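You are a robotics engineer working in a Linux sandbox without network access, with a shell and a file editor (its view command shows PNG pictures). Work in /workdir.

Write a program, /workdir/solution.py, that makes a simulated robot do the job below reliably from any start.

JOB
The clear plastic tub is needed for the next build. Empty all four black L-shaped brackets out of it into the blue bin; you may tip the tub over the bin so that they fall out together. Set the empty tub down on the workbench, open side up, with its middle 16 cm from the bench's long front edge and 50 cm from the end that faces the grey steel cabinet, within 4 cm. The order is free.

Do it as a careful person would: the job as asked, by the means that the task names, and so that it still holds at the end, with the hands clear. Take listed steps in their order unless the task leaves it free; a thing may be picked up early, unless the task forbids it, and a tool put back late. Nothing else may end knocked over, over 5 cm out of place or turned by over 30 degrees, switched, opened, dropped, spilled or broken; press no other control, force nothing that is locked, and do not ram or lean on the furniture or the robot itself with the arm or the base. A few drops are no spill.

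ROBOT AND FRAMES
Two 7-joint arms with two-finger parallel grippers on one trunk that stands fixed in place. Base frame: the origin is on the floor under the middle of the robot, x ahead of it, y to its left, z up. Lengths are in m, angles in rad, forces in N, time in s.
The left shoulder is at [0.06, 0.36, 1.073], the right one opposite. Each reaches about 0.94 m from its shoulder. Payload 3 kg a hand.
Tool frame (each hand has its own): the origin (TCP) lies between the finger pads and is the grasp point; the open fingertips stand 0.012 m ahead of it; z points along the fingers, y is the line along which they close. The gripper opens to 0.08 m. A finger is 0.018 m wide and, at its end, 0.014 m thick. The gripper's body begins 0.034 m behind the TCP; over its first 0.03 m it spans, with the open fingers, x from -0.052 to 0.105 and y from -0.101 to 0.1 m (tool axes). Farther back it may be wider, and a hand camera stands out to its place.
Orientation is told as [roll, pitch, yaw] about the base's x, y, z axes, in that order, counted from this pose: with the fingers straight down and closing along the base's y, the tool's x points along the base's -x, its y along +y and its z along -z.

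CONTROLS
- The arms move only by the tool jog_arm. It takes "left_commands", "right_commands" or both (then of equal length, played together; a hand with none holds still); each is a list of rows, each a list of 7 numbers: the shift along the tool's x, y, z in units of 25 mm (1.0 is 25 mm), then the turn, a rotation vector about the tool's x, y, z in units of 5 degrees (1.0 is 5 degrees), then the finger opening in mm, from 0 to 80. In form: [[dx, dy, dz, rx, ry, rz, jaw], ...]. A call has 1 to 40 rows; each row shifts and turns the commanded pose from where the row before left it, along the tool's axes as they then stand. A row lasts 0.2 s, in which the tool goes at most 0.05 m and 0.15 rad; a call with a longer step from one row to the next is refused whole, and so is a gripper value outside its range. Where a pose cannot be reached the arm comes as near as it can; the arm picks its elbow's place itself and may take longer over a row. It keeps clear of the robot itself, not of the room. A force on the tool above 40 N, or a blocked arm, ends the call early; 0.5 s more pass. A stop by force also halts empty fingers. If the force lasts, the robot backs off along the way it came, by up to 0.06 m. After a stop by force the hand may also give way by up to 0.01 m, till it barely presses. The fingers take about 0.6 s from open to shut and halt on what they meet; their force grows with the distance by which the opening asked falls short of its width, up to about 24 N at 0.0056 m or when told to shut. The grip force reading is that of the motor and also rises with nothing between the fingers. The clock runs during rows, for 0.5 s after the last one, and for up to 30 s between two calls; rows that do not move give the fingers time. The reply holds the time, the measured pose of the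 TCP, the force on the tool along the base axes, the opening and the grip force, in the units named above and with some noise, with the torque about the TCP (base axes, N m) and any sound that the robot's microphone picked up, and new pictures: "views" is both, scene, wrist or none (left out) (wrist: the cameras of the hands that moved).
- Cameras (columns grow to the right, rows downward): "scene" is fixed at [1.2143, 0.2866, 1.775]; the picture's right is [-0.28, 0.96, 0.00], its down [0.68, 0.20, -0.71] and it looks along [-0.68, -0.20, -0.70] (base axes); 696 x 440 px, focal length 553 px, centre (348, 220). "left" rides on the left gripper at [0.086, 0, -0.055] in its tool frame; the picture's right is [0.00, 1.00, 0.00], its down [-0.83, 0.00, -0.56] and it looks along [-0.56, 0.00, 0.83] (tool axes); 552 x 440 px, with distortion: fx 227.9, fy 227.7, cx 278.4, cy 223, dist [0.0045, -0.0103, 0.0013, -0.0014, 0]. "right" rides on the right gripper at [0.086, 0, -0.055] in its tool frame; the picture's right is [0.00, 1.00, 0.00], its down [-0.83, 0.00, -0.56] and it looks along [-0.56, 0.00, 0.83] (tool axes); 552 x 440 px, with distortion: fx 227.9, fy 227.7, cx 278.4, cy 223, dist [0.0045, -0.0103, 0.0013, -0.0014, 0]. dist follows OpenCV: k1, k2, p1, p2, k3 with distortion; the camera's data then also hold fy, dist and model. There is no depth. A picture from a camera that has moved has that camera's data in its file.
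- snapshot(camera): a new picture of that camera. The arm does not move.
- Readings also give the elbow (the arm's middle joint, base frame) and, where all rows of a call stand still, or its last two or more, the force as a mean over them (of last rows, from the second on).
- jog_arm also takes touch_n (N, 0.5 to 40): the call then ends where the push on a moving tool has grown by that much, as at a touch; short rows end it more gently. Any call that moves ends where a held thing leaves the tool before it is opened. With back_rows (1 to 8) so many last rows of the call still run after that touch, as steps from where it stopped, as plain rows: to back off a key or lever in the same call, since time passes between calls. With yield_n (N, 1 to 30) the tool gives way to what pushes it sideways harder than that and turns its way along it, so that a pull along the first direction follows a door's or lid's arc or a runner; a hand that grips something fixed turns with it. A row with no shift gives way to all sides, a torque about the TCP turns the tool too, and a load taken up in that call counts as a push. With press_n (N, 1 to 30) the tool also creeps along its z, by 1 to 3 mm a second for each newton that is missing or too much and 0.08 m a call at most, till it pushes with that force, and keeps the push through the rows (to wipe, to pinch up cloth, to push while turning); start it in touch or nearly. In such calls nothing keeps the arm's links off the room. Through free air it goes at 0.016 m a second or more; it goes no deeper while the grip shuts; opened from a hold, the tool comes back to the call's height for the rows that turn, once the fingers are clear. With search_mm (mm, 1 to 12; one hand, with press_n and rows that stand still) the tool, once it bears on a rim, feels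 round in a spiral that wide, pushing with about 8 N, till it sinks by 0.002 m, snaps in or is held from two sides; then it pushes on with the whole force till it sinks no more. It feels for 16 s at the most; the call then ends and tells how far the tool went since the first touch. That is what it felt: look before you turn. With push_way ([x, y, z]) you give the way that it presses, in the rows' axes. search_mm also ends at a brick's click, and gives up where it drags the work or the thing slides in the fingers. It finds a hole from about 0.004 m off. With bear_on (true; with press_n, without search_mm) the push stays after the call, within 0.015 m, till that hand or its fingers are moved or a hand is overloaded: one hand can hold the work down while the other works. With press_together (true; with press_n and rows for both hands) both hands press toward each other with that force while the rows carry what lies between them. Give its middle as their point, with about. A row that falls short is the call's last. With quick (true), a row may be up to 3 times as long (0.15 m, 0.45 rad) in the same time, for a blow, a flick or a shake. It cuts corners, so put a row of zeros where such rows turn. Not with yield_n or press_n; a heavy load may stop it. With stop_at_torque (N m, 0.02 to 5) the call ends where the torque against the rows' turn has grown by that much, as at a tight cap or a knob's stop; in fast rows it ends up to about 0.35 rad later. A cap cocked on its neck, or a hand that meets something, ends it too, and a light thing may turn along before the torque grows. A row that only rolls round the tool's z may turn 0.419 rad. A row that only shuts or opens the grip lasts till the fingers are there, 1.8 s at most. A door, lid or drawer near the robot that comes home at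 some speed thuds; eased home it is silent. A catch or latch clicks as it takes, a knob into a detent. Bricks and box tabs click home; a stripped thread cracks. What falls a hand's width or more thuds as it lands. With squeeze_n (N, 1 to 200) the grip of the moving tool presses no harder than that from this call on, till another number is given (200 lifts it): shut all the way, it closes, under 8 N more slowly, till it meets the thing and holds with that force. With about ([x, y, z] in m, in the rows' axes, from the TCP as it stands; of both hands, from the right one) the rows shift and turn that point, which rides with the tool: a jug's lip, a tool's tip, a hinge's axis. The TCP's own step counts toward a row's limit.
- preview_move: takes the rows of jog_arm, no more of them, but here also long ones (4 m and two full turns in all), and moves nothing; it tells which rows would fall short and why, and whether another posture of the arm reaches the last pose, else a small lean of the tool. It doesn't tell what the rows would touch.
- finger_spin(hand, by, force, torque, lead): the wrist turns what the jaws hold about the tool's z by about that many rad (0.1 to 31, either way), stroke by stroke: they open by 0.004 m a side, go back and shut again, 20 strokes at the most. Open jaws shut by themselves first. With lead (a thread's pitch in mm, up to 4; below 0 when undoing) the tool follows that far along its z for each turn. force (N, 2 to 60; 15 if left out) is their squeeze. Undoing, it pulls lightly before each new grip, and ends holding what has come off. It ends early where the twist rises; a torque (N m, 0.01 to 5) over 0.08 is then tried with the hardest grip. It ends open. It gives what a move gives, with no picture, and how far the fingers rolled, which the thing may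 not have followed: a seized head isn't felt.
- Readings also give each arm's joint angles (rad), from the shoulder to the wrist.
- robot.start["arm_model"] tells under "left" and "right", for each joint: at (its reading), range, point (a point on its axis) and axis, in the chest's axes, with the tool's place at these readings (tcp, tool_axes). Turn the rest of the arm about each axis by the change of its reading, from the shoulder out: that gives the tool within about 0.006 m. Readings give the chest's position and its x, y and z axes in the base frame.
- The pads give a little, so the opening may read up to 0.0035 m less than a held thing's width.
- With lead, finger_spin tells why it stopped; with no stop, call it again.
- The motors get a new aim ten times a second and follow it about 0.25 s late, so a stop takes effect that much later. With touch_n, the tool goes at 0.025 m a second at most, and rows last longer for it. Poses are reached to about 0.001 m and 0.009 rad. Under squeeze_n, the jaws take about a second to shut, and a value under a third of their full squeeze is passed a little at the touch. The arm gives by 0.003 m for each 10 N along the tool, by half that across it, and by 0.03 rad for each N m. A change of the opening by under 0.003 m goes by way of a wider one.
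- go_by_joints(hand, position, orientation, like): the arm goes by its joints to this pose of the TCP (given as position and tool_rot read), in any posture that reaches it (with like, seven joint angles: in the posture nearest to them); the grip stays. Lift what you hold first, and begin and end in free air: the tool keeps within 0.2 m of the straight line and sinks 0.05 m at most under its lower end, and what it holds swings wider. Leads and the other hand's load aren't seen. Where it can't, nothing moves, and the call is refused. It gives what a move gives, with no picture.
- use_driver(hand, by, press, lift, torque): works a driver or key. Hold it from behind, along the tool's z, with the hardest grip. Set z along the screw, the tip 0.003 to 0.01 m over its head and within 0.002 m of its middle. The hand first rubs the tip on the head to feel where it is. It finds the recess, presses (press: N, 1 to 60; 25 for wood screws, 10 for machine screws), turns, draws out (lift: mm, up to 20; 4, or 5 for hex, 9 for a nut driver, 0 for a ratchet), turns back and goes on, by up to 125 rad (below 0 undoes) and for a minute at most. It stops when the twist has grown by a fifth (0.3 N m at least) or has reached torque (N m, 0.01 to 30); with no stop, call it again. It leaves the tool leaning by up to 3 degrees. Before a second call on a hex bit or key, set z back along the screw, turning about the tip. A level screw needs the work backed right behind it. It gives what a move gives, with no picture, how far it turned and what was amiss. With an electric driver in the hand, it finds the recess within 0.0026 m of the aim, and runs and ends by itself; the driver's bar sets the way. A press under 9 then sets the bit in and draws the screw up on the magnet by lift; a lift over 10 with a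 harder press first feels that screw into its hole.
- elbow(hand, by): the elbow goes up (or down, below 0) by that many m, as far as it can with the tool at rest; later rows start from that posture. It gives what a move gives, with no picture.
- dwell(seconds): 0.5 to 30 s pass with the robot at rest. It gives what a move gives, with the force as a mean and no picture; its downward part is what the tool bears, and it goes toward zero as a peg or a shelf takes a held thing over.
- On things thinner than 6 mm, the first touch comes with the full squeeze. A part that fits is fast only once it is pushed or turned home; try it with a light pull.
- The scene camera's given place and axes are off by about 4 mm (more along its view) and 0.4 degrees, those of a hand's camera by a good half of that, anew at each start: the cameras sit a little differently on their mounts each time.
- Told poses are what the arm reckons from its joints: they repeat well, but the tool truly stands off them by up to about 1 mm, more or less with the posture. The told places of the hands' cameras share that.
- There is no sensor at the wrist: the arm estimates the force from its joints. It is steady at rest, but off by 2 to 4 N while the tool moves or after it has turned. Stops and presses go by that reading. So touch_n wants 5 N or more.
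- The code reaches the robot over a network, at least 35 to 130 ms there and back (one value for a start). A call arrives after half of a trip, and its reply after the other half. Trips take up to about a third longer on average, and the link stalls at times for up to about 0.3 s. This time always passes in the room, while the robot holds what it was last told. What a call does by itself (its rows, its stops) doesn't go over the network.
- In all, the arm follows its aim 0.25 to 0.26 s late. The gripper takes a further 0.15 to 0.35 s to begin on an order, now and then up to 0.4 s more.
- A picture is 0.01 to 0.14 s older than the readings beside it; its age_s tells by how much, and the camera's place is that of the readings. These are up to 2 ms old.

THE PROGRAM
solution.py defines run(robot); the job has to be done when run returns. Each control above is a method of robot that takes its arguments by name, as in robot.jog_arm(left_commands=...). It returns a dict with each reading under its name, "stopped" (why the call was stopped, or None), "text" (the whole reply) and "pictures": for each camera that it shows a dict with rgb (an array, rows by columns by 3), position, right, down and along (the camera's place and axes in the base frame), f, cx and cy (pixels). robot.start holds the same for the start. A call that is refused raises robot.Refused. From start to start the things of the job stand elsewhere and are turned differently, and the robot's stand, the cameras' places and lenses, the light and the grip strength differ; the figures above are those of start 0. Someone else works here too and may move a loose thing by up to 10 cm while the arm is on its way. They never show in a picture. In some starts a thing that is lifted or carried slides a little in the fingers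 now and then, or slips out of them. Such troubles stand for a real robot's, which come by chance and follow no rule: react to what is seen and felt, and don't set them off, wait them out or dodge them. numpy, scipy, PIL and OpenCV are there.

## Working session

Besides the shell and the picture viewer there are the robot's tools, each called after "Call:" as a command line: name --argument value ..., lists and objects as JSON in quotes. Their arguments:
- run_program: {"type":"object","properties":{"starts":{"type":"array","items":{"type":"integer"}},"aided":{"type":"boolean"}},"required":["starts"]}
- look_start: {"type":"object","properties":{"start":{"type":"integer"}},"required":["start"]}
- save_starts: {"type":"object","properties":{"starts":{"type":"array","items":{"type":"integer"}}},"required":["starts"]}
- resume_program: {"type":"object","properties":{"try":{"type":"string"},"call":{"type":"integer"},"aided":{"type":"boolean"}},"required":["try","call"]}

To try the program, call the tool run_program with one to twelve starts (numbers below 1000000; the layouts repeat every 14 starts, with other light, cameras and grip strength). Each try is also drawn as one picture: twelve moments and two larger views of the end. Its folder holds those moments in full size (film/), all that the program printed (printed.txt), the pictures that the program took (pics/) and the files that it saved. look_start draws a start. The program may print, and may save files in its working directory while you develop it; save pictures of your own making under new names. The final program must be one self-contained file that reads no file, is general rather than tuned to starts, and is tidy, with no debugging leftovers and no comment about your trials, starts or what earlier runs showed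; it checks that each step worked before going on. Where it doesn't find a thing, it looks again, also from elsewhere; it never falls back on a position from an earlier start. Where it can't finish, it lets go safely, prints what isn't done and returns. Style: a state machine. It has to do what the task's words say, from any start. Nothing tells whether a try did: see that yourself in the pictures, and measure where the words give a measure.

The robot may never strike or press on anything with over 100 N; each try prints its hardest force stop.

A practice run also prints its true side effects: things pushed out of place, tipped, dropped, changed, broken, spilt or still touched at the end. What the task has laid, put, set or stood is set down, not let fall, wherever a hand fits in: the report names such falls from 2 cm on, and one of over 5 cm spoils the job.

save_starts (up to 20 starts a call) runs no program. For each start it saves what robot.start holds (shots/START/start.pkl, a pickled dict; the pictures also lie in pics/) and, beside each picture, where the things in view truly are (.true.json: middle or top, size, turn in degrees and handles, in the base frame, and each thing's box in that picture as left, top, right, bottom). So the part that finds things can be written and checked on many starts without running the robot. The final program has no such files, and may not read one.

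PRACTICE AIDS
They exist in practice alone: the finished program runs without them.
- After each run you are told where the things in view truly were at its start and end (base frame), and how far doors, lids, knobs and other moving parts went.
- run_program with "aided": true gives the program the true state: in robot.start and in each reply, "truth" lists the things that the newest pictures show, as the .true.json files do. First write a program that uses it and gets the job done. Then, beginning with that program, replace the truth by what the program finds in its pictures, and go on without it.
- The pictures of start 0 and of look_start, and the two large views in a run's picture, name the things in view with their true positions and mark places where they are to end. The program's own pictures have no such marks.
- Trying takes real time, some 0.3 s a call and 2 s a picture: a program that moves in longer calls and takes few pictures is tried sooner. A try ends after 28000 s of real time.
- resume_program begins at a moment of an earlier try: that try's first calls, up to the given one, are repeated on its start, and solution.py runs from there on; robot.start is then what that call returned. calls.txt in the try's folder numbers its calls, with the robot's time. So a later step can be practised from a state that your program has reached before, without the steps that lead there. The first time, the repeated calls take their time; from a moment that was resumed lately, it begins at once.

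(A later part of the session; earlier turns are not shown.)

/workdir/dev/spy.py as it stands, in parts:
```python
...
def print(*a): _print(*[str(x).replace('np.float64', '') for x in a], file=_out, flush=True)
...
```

```bash
cd /workdir/dev; cat p3_vision.py
```

```text
# ---------------------------------------------------------------- vision

WOOD_TINT = 0.53        # log(red / blue) of the bench's wood against that of grey
FINGER_PROFILE = ((-0.004, 0.015), (0.019, 0.015), (-0.004, -0.02), (0.004, -0.04), (0.042, -0.04))

Sample = namedtuple("Sample", "warm light blue clear")


class View:
    """A picture with its camera.

    `warm` is 1 on the wood, about 0.5 on wood behind the clear tub, 0 on grey and below 0 on the bin.
    `light` is the brightness, 1 on the wood. `clear` is 0 where the camera's own hand is in the way."""

    def __init__(self, picture, tool=None, jaw=0.08):
        self.eye = np.array(picture["position"], float)
        self.axes = np.array([picture[k] for k in ("right", "down", "along")], float)
        self.f = np.array([picture["f"], picture.get("fy", picture["f"])])
        self.centre = np.array([picture["cx"], picture["cy"]]) - 0.5
        self.dist = picture.get("dist", np.zeros(5))
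        rgb = cv2.GaussianBlur(picture["rgb"].astype(np.float32), (0, 0), 0.8)
        self.clear = np.ones(rgb.shape[:2], np.float32)
        if tool is not None:
            for s in (1, -1):
                finger = [[x, s * (jaw / 2 + y), z] for x in (-0.014, 0.014) for y, z in FINGER_PROFILE]
                self.clear[self.cover(apply(tool, finger))] = 0
            self.clear[int(0.87 * len(rgb)):] = 0
        tint = np.log((rgb[..., 0] + 10) / (rgb[..., 2] + 10))
        light = rgb.sum(axis=2)
        lit = (self.clear > 0) & (light >= np.percentile(light, 30))
        wood = lit & (tint >= np.percentile(tint[lit], 98) - 0.3 * WOOD_TINT)
        self.warm = 1 + (tint - np.median(tint[wood])) / WOOD_TINT
        self.light = light / np.median(light[wood])
        self.blue = rgb[..., 2]

    def project(self, points):
        c = (np.asarray(points) - self.eye) @ self.axes.T
        xy = c[..., :2] / np.maximum(c[..., 2:], 1e-4)
        x, y = xy[..., 0], xy[..., 1]
        r2 = np.minimum(x * x + y * y, 3.0)
        k1, k2, p1, p2, k3 = self.dist
        bend = np.stack([2 * p1 * x * y + p2 * (r2 + 2 * x * x), p1 * (r2 + 2 * y * y) + 2 * p2 * x * y], axis=-1)
        xy = xy * (1 + r2 * (k1 + r2 * (k2 + r2 * k3)))[..., None] + np.clip(bend, -0.05, 0.05)
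        return np.clip(xy * self.f + self.centre, -5000, 5000)

    def sample(self, points):
        pixels = np.moveaxis(self.project(points)[..., ::-1], -1, 0)
        warm, light, blue, clear = (ndimage.map_coordinates(layer, pixels, order=1)
                                    for layer in (self.warm, self.light, self.blue, self.clear))
        return Sample(warm, light, blue, clear > 0.99)

    def cover(self, points):
        """Mask of the pixels within the outline of the points."""
        mask = np.zeros(self.clear.shape, np.uint8)
        cv2.fillConvexPoly(mask, cv2.convexHull(np.round(self.project(points)).astype(np.int32)), 1)
        return mask > 0


Fit = namedtuple("Fit", "pose support share")


class Shape:
    """An open box with sloping sides, and the test by which its outline shows in a picture."""

    def __init__(self, top, foot, height, front_height, contrast):
        self.contrast = contrast
        low, high, front = outline(*foot, 0, 1), outline(*top, height, 1), outline(*top, front_height, 1)
        after = [1, 2, 3, 0]
        walls = np.cross(low[after] - low, high - low)
        walls /= np.linalg.norm(walls, axis=1)[:, None]
        up = np.array([0, 0, 1.0])
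        edges = [edge for i, j, rim in zip(range(4), after, (high, high, high, front))
                 for edge in ((rim[i], rim[j], walls[i], up, 22), (low[i], low[j], walls[i], -up, 22),
                              (low[j], high[j], walls[i], walls[j], 4))]
        rows = [(a + s * (b - a), (b - a) / np.linalg.norm(b - a), n1, n2)
                for a, b, n1, n2, count in edges for s in np.linspace(0.08, 0.92, count)]
        self.points, self.along, self.face1, self.face2 = map(np.array, zip(*rows))

    def silhouette(self, T, view):
        """Points on the outline as the view sees it, and the way outward from each."""
        ray = self.points - apply(inv(T), [view.eye])
        on = ((ray * self.face1).sum(axis=1) < 0) != ((ray * self.face2).sum(axis=1) < 0)
        out = np.cross(ray[on], self.along[on])
        out *= (np.sign((out * (self.face1 + self.face2)[on]).sum(axis=1)) / np.linalg.norm(out, axis=1))[:, None]
        return apply(T, self.points[on]), out @ T[:3, :3].T

    def measure(self, T, view, reach):
        """For each outline point: its place, the way outward, the offset (m) of the edge found,
        the size of a pixel, whether an edge was found and how surely one should show there."""
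        points, out = self.silhouette(T, view)
        ray = points - view.eye
        pixel = np.maximum(ray @ view.axes[2], 0.01) / view.f[0]
        span = np.linspace(-1, 1, 41)
        offsets = span * np.maximum(reach, 3 * pixel)[:, None]
        gap = np.maximum(2 * pixel, reach / 20)[:, None]
        inner, outer = (view.sample(points[:, None] + (offsets + s * gap)[..., None] * out[:, None]) for s in (-1, 1))
        strength, due = self.contrast(inner, outer, -ray[:, 2:] / np.linalg.norm(ray, axis=1)[:, None])
        due = due * (inner.clear & outer.clear)
        strength = np.where(due > 0, strength, 0) * (1 - 0.3 * span ** 2)
        near = np.abs(offsets - np.take_along_axis(offsets, strength.argmax(axis=1)[:, None], 1)) <= gap
        weight = near * np.maximum(strength - 0.6 * strength.max(axis=1, keepdims=True), 0) + 1e-9
        offset = (weight * offsets).sum(axis=1) / weight.sum(axis=1)
        return points, out, offset, pixel, strength.max(axis=1) > 0, due[:, 30]

    def measure_all(self, T, views, reach):
        return map(np.concatenate, zip(*(self.measure(T, view, reach) for view in views)))

    def fit(self, start, views, reaches):
        """Slides and turns the box on the bench till its outline suits the views.

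        `support` counts the outline points that show their edge, in the direction that has the
        fewest; `share` is the part of the outline due that was found."""
        T, motion = start, np.zeros(3)
        prior = np.diag(1 / np.array([0.03, 0.03, 0.3]) ** 2)
        for reach in reaches:
            points, out, offset, pixel, found, _ = self.measure_all(T, views, reach)
            J = np.column_stack([out[:, :2], np.cross(points - T[:3, 3], out)[:, 2]])
            noise = np.hypot(pixel, 0.001)
            step = np.zeros(3)
            for spread in (reach, reach / 2, reach / 4, reach / 4):
                misfit = (offset - J @ step) / np.maximum(spread, 1.5 * noise)
                weight = found / ((1 + misfit ** 2) * 3 * noise) ** 2
                step = np.linalg.solve(J.T @ (J * weight[:, None]) + prior, J.T @ (weight * offset) - prior @ motion)
            motion += step
            T = frame(rot_z(motion[2]) @ start[:3, :3], start[:3, 3] + [*motion[:2], 0])
        _, out, offset, pixel, found, due = self.measure_all(T, views, 0.005)
        hit = found & (np.abs(offset) < np.maximum(0.0035, 1.6 * pixel))
        across = out[hit, :2] / (np.linalg.norm(out[hit, :2], axis=1)[:, None] + 1e-9)
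        return Fit(T, np.linalg.eigvalsh(across.T @ across)[0], hit.sum() / max(hit.sum() + due[~hit].sum(), 1))


def clear_on_wood(inner, outer, steepness):
    """The tub pales the wood behind it; seen at a slant, it does so only faintly."""
    step = outer.warm - inner.warm
    edge = (step > 0.1) & (outer.warm > 0.62) & (inner.warm > 0.08) & (inner.light > 0.5)
    due = (outer.warm > 0.25) & (outer.light > 0.4) & (inner.warm > -0.2)
    return edge * np.sqrt(np.abs(step)), due * np.clip((steepness - 0.55) / 0.3, 0.15, 1)


def blue_on_anything(inner, outer, steepness):
    """The bin is colder than all round it, though its foot mirrors the wood."""
    step = np.clip(outer.warm, -1, 1) - np.clip(inner.warm, -1, 1)
    edge = (step > 0.3) & (outer.warm > -0.35) & ((inner.warm < -0.15) | (inner.warm < 0.6) & (inner.light < 0.7))
    return edge * np.sqrt(np.abs(step)), np.ones(step.shape)


TUB_SHAPE = Shape(TUB[:2], TUB_FLOOR, TUB[2], TUB[2], clear_on_wood)
BIN_SHAPE = Shape(BIN[:2], BIN[:2] - 0.008, BIN[2], BIN_LOW_WALL, blue_on_anything)
FROM_AFAR = (0.04, 0.03, 0.02, 0.012, 0.006, 0.003)
FROM_NEAR = (0.012, 0.008, 0.005, 0.003)
CELL, FINE_CELL = 0.004, 0.002


def level_grid(z, cell=CELL):
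    """Points of a level plane before the robot; rows go along x, columns along y."""
    x, y = np.meshgrid(np.arange(0.3, 1.15, cell), np.arange(-1.1, 0.9, cell), indexing="ij")
    return np.stack([x, y, np.full_like(x, z)], axis=-1)


def floor_grid(box, size):
    """Points just above the bench over a rectangle round a frame."""
    x, y = (np.arange(-s / 2, s / 2, FINE_CELL) for s in size)
    return apply(box, np.stack(np.meshgrid(x, y, [0.008], indexing="ij"), axis=-1)[:, :, 0])


def fit_line(u, v):
    """Slope and offset of the line v(u) that most points lie on, and how many do."""
    best = np.zeros(len(u), bool)
    for slope in np.linspace(-0.2, 0.2, 41):
        rest = v - slope * u
        close = np.abs(rest[:, None] - rest) < 0.004
        best = max(best, close[close.sum(axis=1).argmax()], key=np.sum)
    return (*np.polyfit(u[best], v[best], 1), best.sum())


def find_bench(view):
    """The frame of the bench's front corner at the cabinet's end (the robot's right), or None."""
    grid = level_grid(BENCH_Z, FINE_CELL)
    seen = view.sample(grid)
    wooden = (seen.warm > 0.5) & (seen.light > 0.3) & seen.clear
    labels, count = ndimage.label(ndimage.binary_opening(wooden, iterations=2))
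    if not count:
        return None
    wood = labels == 1 + np.bincount(labels.ravel())[1:].argmax()
    edges = []
    for axis in (0, 1):
        top, clear, place = (np.moveaxis(a, axis, 0) for a in (wood, seen.clear, grid))
        first, line = top.argmax(axis=0), np.arange(top.shape[1])
        points = place[first, line][(first > 6) & clear[first - 6, line]]
        if len(points) < 60:
            return None
        edges.append(fit_line(points[:, 1 - axis], points[:, axis] - FINE_CELL / 2))
    (a, x0, front_count), (b, y0, end_count) = edges
    if front_count < 90 or end_count < 50 or abs(a + b) > 0.06:
        return None
    x = (x0 + a * y0) / (1 - a * b)
    return on_bench(x, y0 + b * x, -np.arctan(a))


def looks_blue(seen):
    return np.where((seen.warm < -0.5) & (seen.light > 0.12), 1, -1)


def looks_pale(seen):
    return (seen.light > 0.45) * (seen.warm > 0.2) * np.clip((0.8 - seen.warm) * 8, -1, 1)


def box_candidates(views, size, judge, count):
    """The likeliest poses for a box that the judge sees within its outline and not round it."""
    grid = level_grid(BENCH_Z + size[2] / 2)
    samples = [view.sample(grid) for view in views]
    evidence = sum(s.clear * judge(s) for s in samples) / np.maximum(sum(s.clear for s in samples), 1)
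    span = np.arange(-45, 46) * CELL
    u, v = np.meshgrid(span, span, indexing="ij")
    yaws = np.radians(np.arange(0, 180, 7.5))
    scores = []
    for yaw in yaws:
        out = np.maximum(np.abs(u * np.cos(yaw) + v * np.sin(yaw)) - size[0] / 2,
                         np.abs(v * np.cos(yaw) - u * np.sin(yaw)) - size[1] / 2)
        inside, ring = out < 0, (out > 0.012) & (out < 0.04)
        kernel = inside / inside.sum() - ring / ring.sum()
        scores.append(cv2.filter2D(evidence.astype(np.float32), -1, kernel.astype(np.float32)))
    scores = np.array(scores)
    for _ in range(count):
        k, i, j = np.unravel_index(scores.argmax(), scores.shape)
        yield on_bench(*grid[i, j, :2], yaws[k])
        similar = np.abs(wrap(yaws - yaws[k], np.pi)) < 0.4
        scores[similar, max(i - 8, 0):i + 9, max(j - 8, 0):j + 9] = -np.inf


def find_bin(views, last):
    """The bin's pose, or None. With few views, nearly all of its outline has to show."""
    guesses = list(box_candidates(views, BIN, looks_blue, 5)) + ([] if last is None else [last])
    guesses += [T @ frame(rot_z(np.pi), np.zeros(3)) for T in guesses]
    fits = [BIN_SHAPE.fit(T, views, FROM_AFAR) for T in guesses]
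    best = max(fits, key=lambda fit: fit.share * (fit.support >= 10))
    return best.pose if best.support >= 10 and best.share > (0.85 if len(views) < 3 else 0.7) else None


def pale_inside(view, tub):
    """Whether the wood shows pale over most of a tub's floor."""
    seen = view.sample(floor_grid(tub, TUB_FLOOR))
    return (seen.clear & (seen.light > 0.45) & (seen.warm > 0.1) & (seen.warm < 0.8)).sum() > 0.5 * seen.clear.sum()


def find_tub(view):
    """The pose of the tub as it stands on the bench, or None."""
    fits = [TUB_SHAPE.fit(T, [view], FROM_AFAR[1:]) for T in box_candidates([view], TUB, looks_pale, 8)]
    fits = [fit for fit in fits if fit.support >= 15 and fit.share > 0.75 and pale_inside(view, fit.pose)]
    return max(fits, key=lambda fit: fit.share * min(fit.support, 30)).pose if fits else None


def follow_tub(view, last):
    """The tub's pose if it stands close to where it was last seen, else None."""
    fit = TUB_SHAPE.fit(last, [view], FROM_NEAR)
    return fit.pose if fit.support >= 12 and fit.share > 0.6 and apart(fit.pose, last) < 0.02 else None


def tub_stands_at(view, tub, world):
    """Whether a close view suits this pose: the wood is pale behind the tub and nowhere else."""
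    span = np.arange(-0.16, 0.16, 0.003)
    spots = np.stack(np.meshgrid(span + view.eye[0], span + view.eye[1], [BENCH_Z]), axis=-1).reshape(-1, 3)
    rays = view.eye - spots
    depth = world.depth(spots)
    useful = (rays[:, 2] > 0.6 * np.linalg.norm(rays, axis=1)) & (depth > 0.006) & (depth < WORK_DEPTH)
    spots, rays = spots[useful], rays[useful]
    passing = spots[:, None] + np.linspace(0, TUB[2], 14)[:, None] * (rays / rays[:, 2:])[:, None]
    behind = box_distance(tub, TUB - [0.02, 0.02, 0], passing).min(axis=1) <= 0
    beside = box_distance(tub, TUB, passing).min(axis=1) > 0.005
    seen = view.sample(spots)
    wrong = behind & (seen.warm > 0.85) | beside & (seen.warm > 0.2) & (seen.warm < 0.68)
    return (wrong & (seen.light > 0.5) & seen.clear).sum() <= 0.03 * seen.clear.sum()


def black_patches(view, grid, where):
    """The points of each black patch that shows on that part of a grid."""
    seen = view.sample(grid)
    black = ndimage.binary_opening((seen.light < 0.33) & (seen.warm > -0.9) & seen.clear & where)
    labels, count = ndimage.label(ndimage.binary_closing(black, iterations=2))
    patches = [grid[labels == k + 1] for k in range(count)]
    return [patch for patch in patches if len(patch) * FINE_CELL ** 2 > 1.5e-4]


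def parts_in_tub(view, tub, world):
    """Points of the black things on the tub's floor."""
    grid = floor_grid(tub, TUB_FLOOR - 0.008)
    return np.vstack([NO_POINTS, *black_patches(view, grid, world.depth(grid) > 0.005)])


def parts_on_bench(view, world):
    """Black patches of a bracket's size on the bench's front strip, outside the bin and the tub."""
    along = (inv(world.bench) @ world.bin)[1, 3]
    grid = floor_grid(world.bench @ frame(np.eye(3), [0.2, along, 0]), (0.39, 1.0))
    rays = view.eye - grid
    where = rays[..., 2] > 0.65 * np.linalg.norm(rays, axis=-1)
    for box, size in ((world.bin, BIN), (world.tub, TUB)):
        passing = grid[..., None, :] + np.linspace(0, size[2], 12)[:, None] * (rays / rays[..., 2:])[..., None, :]
        where &= box_distance(box, size, passing).min(axis=-1) > 0.008
    return [patch for patch in black_patches(view, grid, where)
            if world.depth(patch).max() < WORK_DEPTH + 0.02 and np.ptp(patch, axis=0).max() < 0.15]


def parts_show_in_bin(view, bin_pose):
    """Whether something black lies on the bin's floor."""
    seen = view.sample(floor_grid(bin_pose, BIN[:2] - 0.03))
    black = seen.clear & (seen.blue < 0.55 * np.percentile(seen.blue[seen.clear], 60))
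    return ndimage.binary_opening(black).sum() * FINE_CELL ** 2 > 8e-4


def rim_slope(view, tool, pinch):
    """Tangent of the angle, off the fingers' direction, under which the hand's camera sees the rim of
    the wall below it; None if that rim does not stand out. The tangent shrinks as the tub slides out."""
    tub = inv(pinch)[:3, :3]
    inward = tub @ np.round(np.cross(pinch[:3, 0], [0, 0, 1]))
    inward *= np.sign(inward @ inv(pinch)[:3, 3])
    eye = apply(inv(tool), [view.eye])[0]
    slopes = np.arange(0.1, 0.75, 0.004)
    across = np.array([-0.05, -0.036, -0.01, 0, 0.01, 0.036, 0.05])
    points = np.zeros((len(slopes), len(across), 1, 3)) + [0, 0, -PINCH_DEPTH]
    points[..., 0, 0] = eye[0] - (slopes[:, None] + across) * (-PINCH_DEPTH - eye[2])
    blue = np.log(view.sample(apply(tool, points + np.linspace(0.007, 0.03, 30)[:, None] * inward)).blue + 20)
    band = blue[:, 2:5].mean(axis=1)
    ridge = np.median(band - np.maximum(blue[:, :2].mean(axis=1), blue[:, 5:].mean(axis=1)), axis=1)
    ridge = ndimage.uniform_filter1d(ridge, 5)
    best = ridge.argmax()
    rival = ridge[np.abs(slopes - slopes[best]) > 0.04].max()
    return slopes[best] if ridge[best] > max(0.035, 2 * rival) else None
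```

```bash
cd /workdir/dev; cat p5_job.py; cat build.sh spy.py
```

```text
# ---------------------------------------------------------------- the job

Hold = namedtuple("Hold", "pose width rim_slope")


class Job:
    """A state machine: each state is a method that does one step, checks it and returns the next."""

    MAX_STEPS, MAX_TROUBLES = 120, 10
    MAX_SLIDE = 0.012

    def __init__(self, robot):
        self.robot, self.world = robot, World()
        self.failures = (Trouble, robot.Refused, ValueError)
        readings = dict(robot.start)
        self.left, self.right = (Arm(robot, side, readings) for side in ("left", "right"))
        self.arm, self.helper = self.left, self.right
        self.pinch = None           # the working hand's pose in the tub's frame
        self.hold = None            # how things were as the fingers closed
        self.bad_grasps = []        # tool poses of grasps that failed
        self.path = None            # tool poses that one state plans for the next
        self.way_back = []          # tool poses that lead from a tipped tub to an upright one
        self.bin_seen = None        # the bin as the helper's camera saw it before the grasp
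        self.bin_confirmed = False  # found again at the same place, with the tub in hand
        self.loaded = True
        self.inspected = False      # brackets were seen in the bin, with nothing moved since
        self.tolerance = 0.02       # on the tub's place
        self.troubles = 0
        self.done = False

    def run(self):
        state = self.find_bench
        for _ in range(self.MAX_STEPS):
            try:
                state = state()
            except self.failures as trouble:
                print("Trouble:", trouble)
                self.troubles += 1
                state = self.recover if self.troubles <= self.MAX_TROUBLES else None
            if state is None:
                break
        if self.done:
            print("Done: the brackets are in the bin and the empty tub stands at its place.")
        else:
            self.give_up()

    # ------------------------------------------------------------ helpers

    def work_with(self, arm):
        """Makes this arm the working one and takes the other out of its way."""
        self.arm, self.helper = (arm, self.left if arm is self.right else self.right)
        self.helper.park()

    def arms_by_distance(self, spot):
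        return sorted((self.left, self.right), key=lambda arm: np.linalg.norm(arm.chain.shoulder - spot))

    def plan_for_nearer_arm(self, spot, planner, *details):
        """A path for the arm nearest to the spot that has one; that arm becomes the working one."""
        for arm in self.arms_by_distance(spot):
            self.work_with(arm)
            plan = arm.choose(planner(*arm.state, self.world, *details))
            if plan:
                return plan[1]
        return None

    def look_at(self, spot, height=0.40):
        """A view from above the spot, or None where neither hand gets there."""
        spot = np.array([*spot[:2], BENCH_Z])
        path = self.plan_for_nearer_arm(spot, plan_looks, spot, height)
        if path is None:
            return None
        self.arm.move(path, step=0.035)
        return self.arm.view()

    def note_tub(self, view, tub):
        self.world.tub = tub
        self.world.in_tub = parts_in_tub(view, tub, self.world)
        self.loaded = len(self.world.in_tub) > 0

    def note_strays(self, views):
        self.world.strays = [stray for view in views for stray in parts_on_bench(view, self.world)]

    def tub_in_place(self):
        tub = self.world.tub
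        return tub is not None and np.linalg.norm(tub[:3, 3] - self.world.goal) < self.tolerance

    def watch_bin(self):
        """The bin's pose to the helper's camera, or None if it is not about where it was."""
        fit = BIN_SHAPE.fit(self.world.bin, [self.helper.view()], FROM_NEAR)
        return fit.pose if fit.share > 0.45 and apart(fit.pose, self.world.bin) < 0.028 else None

    def bin_may_have_moved(self):
        seen = self.watch_bin()
        return seen is None or self.bin_seen is None or apart(seen, self.bin_seen) > 0.008

    def held_by_rim(self):
        """The pads sink deeper into the rim alone than into the wall, so the opening reads less."""
        return self.arm.width < self.hold.width - 0.00025

    def slide(self):
        """How far the tub has slid along the fingers since they closed."""
        slope = rim_slope(self.arm.view(), self.arm.pose, self.pinch)
        if slope is None or self.hold.rim_slope is None:
            return PINCH_DEPTH if self.held_by_rim() else 0.0
        return max(0.0, (CAMERA_IN_TOOL[2] + PINCH_DEPTH) * (1 - self.hold.rim_slope / slope))

    def turn_upright(self):
        """Takes the tipped tub back, higher than it came where the arm can."""
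        arm = self.arm
        if self.way_back:
            back = self.way_back[np.argmin([apart(arm.pose, T) for T in self.way_back]):]
            higher = [raised(T, 0.035 * min(1, (len(back) - 1 - k) / SAFE_STEP)) for k, T in enumerate(back)]
            arm.move(higher if arm.can_follow(higher) else back, turn=0.14)
            self.way_back = []

    def lower_and_release(self, target):
        """Stands the held thing on the bench by feel, lets go and rises. It may have slid down in the fingers."""
        arm = self.arm
        arm.move([raised(target, 0.06)], step=0.025)
        for touch_n in (5, 7, 8):
            above = arm.feel_down(raised(target, -0.008), touch_n) - 0.008
            if above < 0.004 or not arm.holds:
                break
        if not arm.holds or above > 0.04:
            raise Trouble("the load did not come to stand on the bench")
        arm.release()
        arm.rise()

    def leave_safely(self):
        """Gets the working hand empty and clear of the bench; a held thing goes back where it was taken."""
        arm = self.arm
        if arm.holds:
            self.turn_upright()
            arm.rise()
            path = reach_down(*arm.state, self.hold.pose)
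            arm.move(self.world.keep_over_bench(path[:SWING], self.pinch))
            self.lower_and_release(path[-1])
        else:
            self.way_back = []
            if arm.jaw == 0:
                self.world.tub = arm.pose @ inv(self.pinch)
                arm.release()
            arm.back_off()

    def give_up(self):
        for step in (self.leave_safely, self.arm.park, self.helper.park):
            try:
                step()
            except self.failures as trouble:
                print("Trouble:", trouble)
        if self.loaded:
            print("Not done: the tub is not emptied into the bin.")
        elif self.world.strays or not self.inspected:
            print("Not done: not all brackets were seen to be in the bin.")
        if not self.tub_in_place():
            print("Not done: the tub does not stand at its place.")

    # ------------------------------------------------------------ states

    def find_bench(self):
        """Looks for the bench's corner by the cabinet, from which the tub's place is measured."""
        for spot in ((0.66, -0.62), (0.72, -0.48), (0.58, -0.76), (0.66, -0.30)):
            view = self.look_at(spot)
            self.world.bench = view and find_bench(view)
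            if self.world.bench is not None:
                return self.survey
        raise Trouble("the bench's corner was not found")

    def survey(self):
        """Finds the tub and the bin: first where they were last seen, then all along the bench."""
        world = self.world
        spots = [T[:3, 3] for T in (world.tub, world.bin) if T is not None]
        spots += [(world.goal[0], y) for y in (0.17, -0.17, 0.42, -0.42, 0.0)]
        views, world.tub, bin_pose, self.inspected = [], None, None, False
        for spot in spots:
            view = self.look_at(spot)
            if view is None:
                continue
            views.append(view)
            if bin_pose is None:
                bin_pose = find_bin(views + [self.helper.view()], world.bin)
            if world.tub is None and (tub := find_tub(view)) is not None:
                self.note_tub(view, tub)
            if world.tub is not None and bin_pose is not None:
                world.bin = bin_pose
                self.note_strays(views)
                return self.decide
        raise Trouble(f"the {'bin' if bin_pose is None else 'tub'} was not found")

    def decide(self):
        """Picks the next part of the job from what was last seen."""
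        if self.world.strays and not self.loaded:
            return self.look_at_strays
        if self.loaded or not self.tub_in_place():
            return self.reach
        return self.finish if self.inspected else self.inspect

    def reach(self):
        """Picks the hand and the wall that suit what is to come, and looks from above that wall."""
        world = self.world
        options = []
        for arm in self.arms_by_distance(world.tub[:3, 3]):
            options += [(score, path, pinch, arm) for score, path, pinch in
                        plan_grasps(*arm.state, world, self.loaded, self.bad_grasps)]
            if any(score > LEADS_ON / 2 for score, *_ in options):
                break
        for arm in dict.fromkeys(option[3] for option in ranked(options)):
            self.work_with(arm)
            plan = arm.choose([option for option in ranked(options) if option[3] is arm])
            if plan:
                break
        else:
            raise Trouble("no hand reaches the tub")
        _, path, self.pinch, _ = plan
        if self.loaded:
            self.bin_seen = self.watch_bin()
        arm.jaw = JAW_WALL
        arm.move(path[:SWING], step=0.035)
        tub = follow_tub(arm.view(), world.tub)
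        if tub is not None:
            world.tub = tub
        return self.take

    def take(self):
        """Makes sure from close by that the tub still stands there, pinches its wall and lifts it."""
        arm, world = self.arm, self.world
        grasp = world.tub @ self.pinch
        self.bad_grasps.append(grasp)
        arm.move([raised(grasp, PINCH_DEPTH + 0.027)], step=0.025)
        if not tub_stands_at(arm.view(), world.tub, world):
            raise Trouble("the tub has moved")
        short = arm.feel_down(grasp, 6)
        if short > 0.003:
            short = arm.feel_down(grasp, 6)
        if short > PINCH_DEPTH - 0.008 or not tub_stands_at(arm.view(), world.tub, world):
            raise Trouble("the fingers did not get round the tub's wall")
        arm.grip(0)
        if not 0.0012 < arm.width < 0.007:
            arm.grip(JAW_WALL)
            raise Trouble("the fingers did not close on the tub's wall")
        self.bad_grasps.pop()
        self.pinch = inv(world.tub) @ raised(grasp, short)
        self.hold = Hold(arm.pose, arm.width, rim_slope(arm.view(), arm.pose, self.pinch))
        self.bin_confirmed = self.inspected = False
        arm.rise()
        return self.carry if self.loaded else self.put_down

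    def carry(self):
        """Brings the tub to the bin; plans anew if it slides in the fingers on the way."""
        arm = self.arm
        slide = self.slide()
        if slide > self.MAX_SLIDE:
            raise Trouble("the tub has slid too far to be tipped")
        plan = arm.choose(plan_pours(*arm.state, self.pinch @ frame(np.eye(3), [0, 0, -slide]), self.world))
        if not plan:
            return self.put_down
        arm.move(plan[1][:SWING])
        self.path = plan[1][SWING:]
        return self.pour if self.slide() < slide + 0.004 else self.carry

    def pour(self):
        """Tips the tub as far as nothing leaves it, makes sure of the hold and the bin, and tips it out."""
        arm, world = self.arm, self.world
        self.way_back = list(self.path[::-1])
        arm.move(self.path[:SAFE_STEP + 1], turn=0.07)
        if self.held_by_rim() and self.slide() > self.MAX_SLIDE:
            raise Trouble("the tub has slid too far to be tipped")
        if not self.bin_confirmed and self.bin_may_have_moved():
            return self.find_bin_again
        arm.move(self.path[SAFE_STEP + 1:], turn=0.035)
        self.turn_upright()
        self.loaded = False
        world.strays += parts_on_bench(self.helper.view(), world)
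        return self.put_down

    def find_bin_again(self):
        """Turns the tub upright and looks for the bin with all three cameras."""
        self.turn_upright()
        self.arm.back_off()
        scene = View(self.robot.snapshot(camera="scene")["pictures"]["scene"])
        bin_pose = find_bin([self.helper.view(), self.arm.view(), scene], self.world.bin)
        if bin_pose is None:
            raise Trouble("the bin is not where it was")
        self.bin_confirmed = apart(bin_pose, self.world.bin) < 0.012
        self.world.bin = bin_pose
        self.bin_seen = self.watch_bin()
        return self.carry

    def put_down(self):
        """Stands the tub on its goal or, where that will not do, within the other hand's reach."""
        arm, world = self.arm, self.world
        misses = (0.0, 0.01, 0.02, 0.028) if arm is self.arms_by_distance(world.goal)[0] else (0.0, 0.01)
        to_goal = None if self.loaded else arm.choose(plan_goal(*arm.state, self.pinch, world, misses))
        plan = to_goal or arm.choose(plan_relay(*arm.state, self.pinch, world, self.helper.state))
        if not plan:
            self.bad_grasps.append(self.hold.pose)
            raise Trouble("there is no room for the tub with this hold")
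        arm.move(plan[1][:SWING])
        self.lower_and_release(plan[1][-1])
        world.tub = plan[1][-1] @ inv(self.pinch)
        if to_goal:
            self.tolerance = max(0.02, np.linalg.norm(world.tub[:3, 3] - world.goal) + 0.005)
        else:
            world.relays.append(world.tub[:3, 3])
        view = arm.view()
        tub = follow_tub(view, world.tub)
        if tub is None:
            return self.survey
        self.note_tub(view, tub)
        return self.decide

    def look_at_strays(self):
        """Takes a close look at what seems to lie on the bench, till it finds a bracket that a hand gets at."""
        world = self.world
        spots, world.strays = [stray.mean(axis=0) for stray in world.strays], []
        for spot in spots:
            view = self.look_at(spot, 0.30)
            seen = parts_on_bench(view, world) if view else []
            near = [stray for stray in seen if np.linalg.norm(stray.mean(axis=0) - spot) < 0.07]
            if near:
                world.strays += near
                self.path = self.plan_for_nearer_arm(spot, plan_fetches, np.vstack(near))
                if self.path is not None:
                    return self.fetch
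        if not world.strays:
            return self.decide
        return None if self.tub_in_place() else self.reach

    def fetch(self):
        """Picks up a bracket that has fallen on the bench and drops it into the bin."""
        arm = self.arm
        down, to_bin = np.split(self.path, [SWING + 4])
        arm.jaw = JAW_BRACKET
        arm.move([*down[:SWING], raised(down[-1], 0.06)])
        if arm.feel_down(raised(down[-1], -0.006), 6) > 0.016:
            raise Trouble("the fingers did not get round the bracket")
        arm.grip(0)
        self.hold = Hold(arm.pose, arm.width, None)
        if not arm.holds:
            raise Trouble("the fingers missed the bracket")
        arm.move(to_bin, step=0.025)
        arm.release()
        arm.rise()
        return self.survey

    def inspect(self):
        """Looks into the bin, at the bench round it and at the tub."""
        world = self.world
        over_bin = self.look_at(world.bin[:3, 3])
        over_tub = self.look_at(world.tub[:3, 3])
        tub = over_bin and over_tub and follow_tub(over_tub, world.tub)
        if tub is None:
            return self.survey
        self.note_tub(over_tub, tub)
        self.note_strays([over_bin, over_tub, self.helper.view()])
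        self.inspected = parts_show_in_bin(over_bin, world.bin)
        if not (self.inspected or self.loaded or world.strays):
            raise Trouble("no brackets show in the bin")
        return self.decide

    def finish(self):
        """Takes both hands clear."""
        self.arm.park()
        self.helper.park()
        self.done = True
        return None

    def recover(self):
        """After any trouble: empties the hand and starts afresh from what the cameras show."""
        self.leave_safely()
        return self.find_bench if self.world.bench is None else self.survey


def run(robot):
    Job(robot).run()
cd /workdir/dev; cat p1_geometry.py p2_planning.py p3_vision.py p4_machine.py p5_job.py "$@" > ../solution.py; python3 -c "import ast;ast.parse(open('/workdir/solution.py').read())"; python3 -m pyflakes ../solution.py 2>/dev/null | head; wc -l ../solution.py


# ======== dev logging only ========
import pickle, time
_out = open('notes.txt', 'w'); _print = print
def print(*a): _print(*[str(x).replace('np.float64', '') for x in a], file=_out, flush=True)
CHUNK = 0
class Spy:
    def __init__(s, robot): s.r = robot; s.start = robot.start; s.Refused = robot.Refused; s.T = {}; s.log = []; s.tag = ''; s.job = None; s.upd(robot.start); s.last = {}
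    def upd(s, r):
        for t in r.get('truth', []) or []: s.T[t['name']] = t
    def preview_move(s, **k): return s.r.preview_move(**k)
    def jog_arm(s, **k):
        j = s.job; key = j.arm.side + '_commands'
        if CHUNK and j.arm.holds and key in k and 'touch_n' not in k and len(k[key]) > CHUNK:
            for i in range(0, len(k[key]), CHUNK):
                r = s.jog_arm(**{**k, key: k[key][i:i + CHUNK]})
                if r['stopped']: break
            return r
        r = s.r.jog_arm(**k)
        if CHUNK and j.arm.jaw == 0:
            j.arm.readings.update(r); s.snapshot(j.arm.side); s.log.pop()
        heard = [l for l in r['text'].split('\n') if 'heard' in l]
        if (r['stopped'] and 'touch_n' not in k) or (heard and s.tag != 'pour'): print('  !! STOP', s.tag, r['stopped'], heard, 't', r['time'], 'w', r[j.arm.side + '_grip_width'], r[j.arm.side + '_position'])
        return r
    def snapshot(s, camera):
        r = s.r.snapshot(camera=camera); s.upd(r); j = s.job
        fresh = [t['name'] for t in r.get('truth', []) or []]
        s.log.append(dict(tag=s.tag, cam=camera, pic=r['pictures'][camera], truth=dict(s.T), fresh=fresh, time=j.left.readings['time'], pinch=j.pinch, holds=j.arm.holds, side=j.arm.side,
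                          est=dict(tub=j.world.tub, bin=j.world.bin, bench=j.world.bench), pose={a.side: a.pose for a in (j.left, j.right)}, width={a.side: a.width for a in (j.left, j.right)}))
        if 'clear parts tub' in fresh and j.arm.holds:
            t = s.T['clear parts tub']; E = j.arm.pose @ inv(j.pinch); c = apply(E, [[0, 0, 0.026]])[0]
            print('  held', s.tag, j.arm.readings['time'], j.arm.width, round(j.arm.pose[2, 3], 3), 'off(tool,mm)', np.round(j.arm.pose[:3, :3].T @ (np.array(t['centre']) - c) * 1000), 'tilt', t.get('tilt'), 'exp', round(np.degrees(np.arccos(min(1, E[2, 2])))))
        return r
    def errs(s):
        w = s.job.world; o = []
        for n, T, d in (('clear parts tub', w.tub, 0), ('parts bin', w.bin, 90)):
            if T is not None and n in s.T and not (d == 0 and s.job.arm.holds):
                t = s.T[n]; o.append(f"{n[-3:]} {np.round((T[:2, 3] - t['centre'][:2]) * 1000)} {np.degrees(wrap(heading(T[:3, 0]) - np.radians(t['yaw'] - d), np.pi)):.0f}")
        if w.bench is not None and s.tag == 'find_bench' and 'workbench front strip' in s.T: o.append(f"goal {np.round((w.goal[:2] - s.T['workbench front strip']['top'][:2] - [.02, -.34]) * 1000)}")
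        return ' '.join(o)
def run(robot):
    spy = Spy(robot); job = Job(spy); spy.job = job
    def wrapped(name):
        f = getattr(job, name)
        def g():
            spy.tag = name; t0 = time.process_time()
            try: return f()
            finally: print(name, job.arm.side[0], 't', job.left.readings['time'], 'cpu', round(time.process_time() - t0, 1), 'loaded' * job.loaded, 'STRAY' * len(job.world.strays), spy.errs(), *([np.round(job.pinch[:3, 3], 3), job.arm.width] if name == 'take' else []))
        setattr(job, name, g)
    for n in STATES: wrapped(n)
    f0 = job.slide
    def sl():
        v = f0(); print('  slide', round(v * 1000, 1), job.hold.rim_slope); return v
    job.slide = sl
    try: job.run()
    finally:
        pickle.dump(spy.log, open('log.pkl', 'wb'))
        print('END', job.done, 'troubles', job.troubles, 't', job.left.readings['time'])
STATES = 'find_bench survey reach take carry pour look_at_strays fetch find_bin_again put_down inspect finish recover give_up'.split()
```

```bash
cd /workdir; python3 -c "
from PIL import Image
import glob
fs=['000_scene','000_left','000_right','005_right','008_right','013_left','014_right','019_right','020_left']
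W=Image.new('RGB',(696+552*2,440*3))
for k,f in enumerate(fs):
    im=Image.open(f'runs/020_start113/pics/{f}.png')
    x=[0,696,696+552][k%3]; W.paste(im,(x,440*(k//3)))
W.save('view/m.png')
import numpy as np
for f in fs:
    a=np.array(Image.open(f'runs/020_start113/pics/{f}.png').convert('RGB')); print(f,(a>=253).mean(axis=(0,1)).round(3), np.median(a,axis=(0,1)))
"
```

```text
000_scene [0. 0. 0.] [163. 157. 138.]
000_left [0.134 0.001 0.001] [152. 154. 148.]
000_right [0.337 0.328 0.056] [224. 222. 195.]
005_right [0.338 0.335 0.102] [229. 228. 199.]
008_right [0.5   0.492 0.124] [252. 252. 208.]
013_left [0. 0. 0.] [150. 149. 135.]
014_right [0.415 0.41  0.141] [223. 218. 195.]
019_right [0.373 0.36  0.088] [224. 217. 189.]
020_left [0.001 0.001 0.001] [152. 151. 137.]
```

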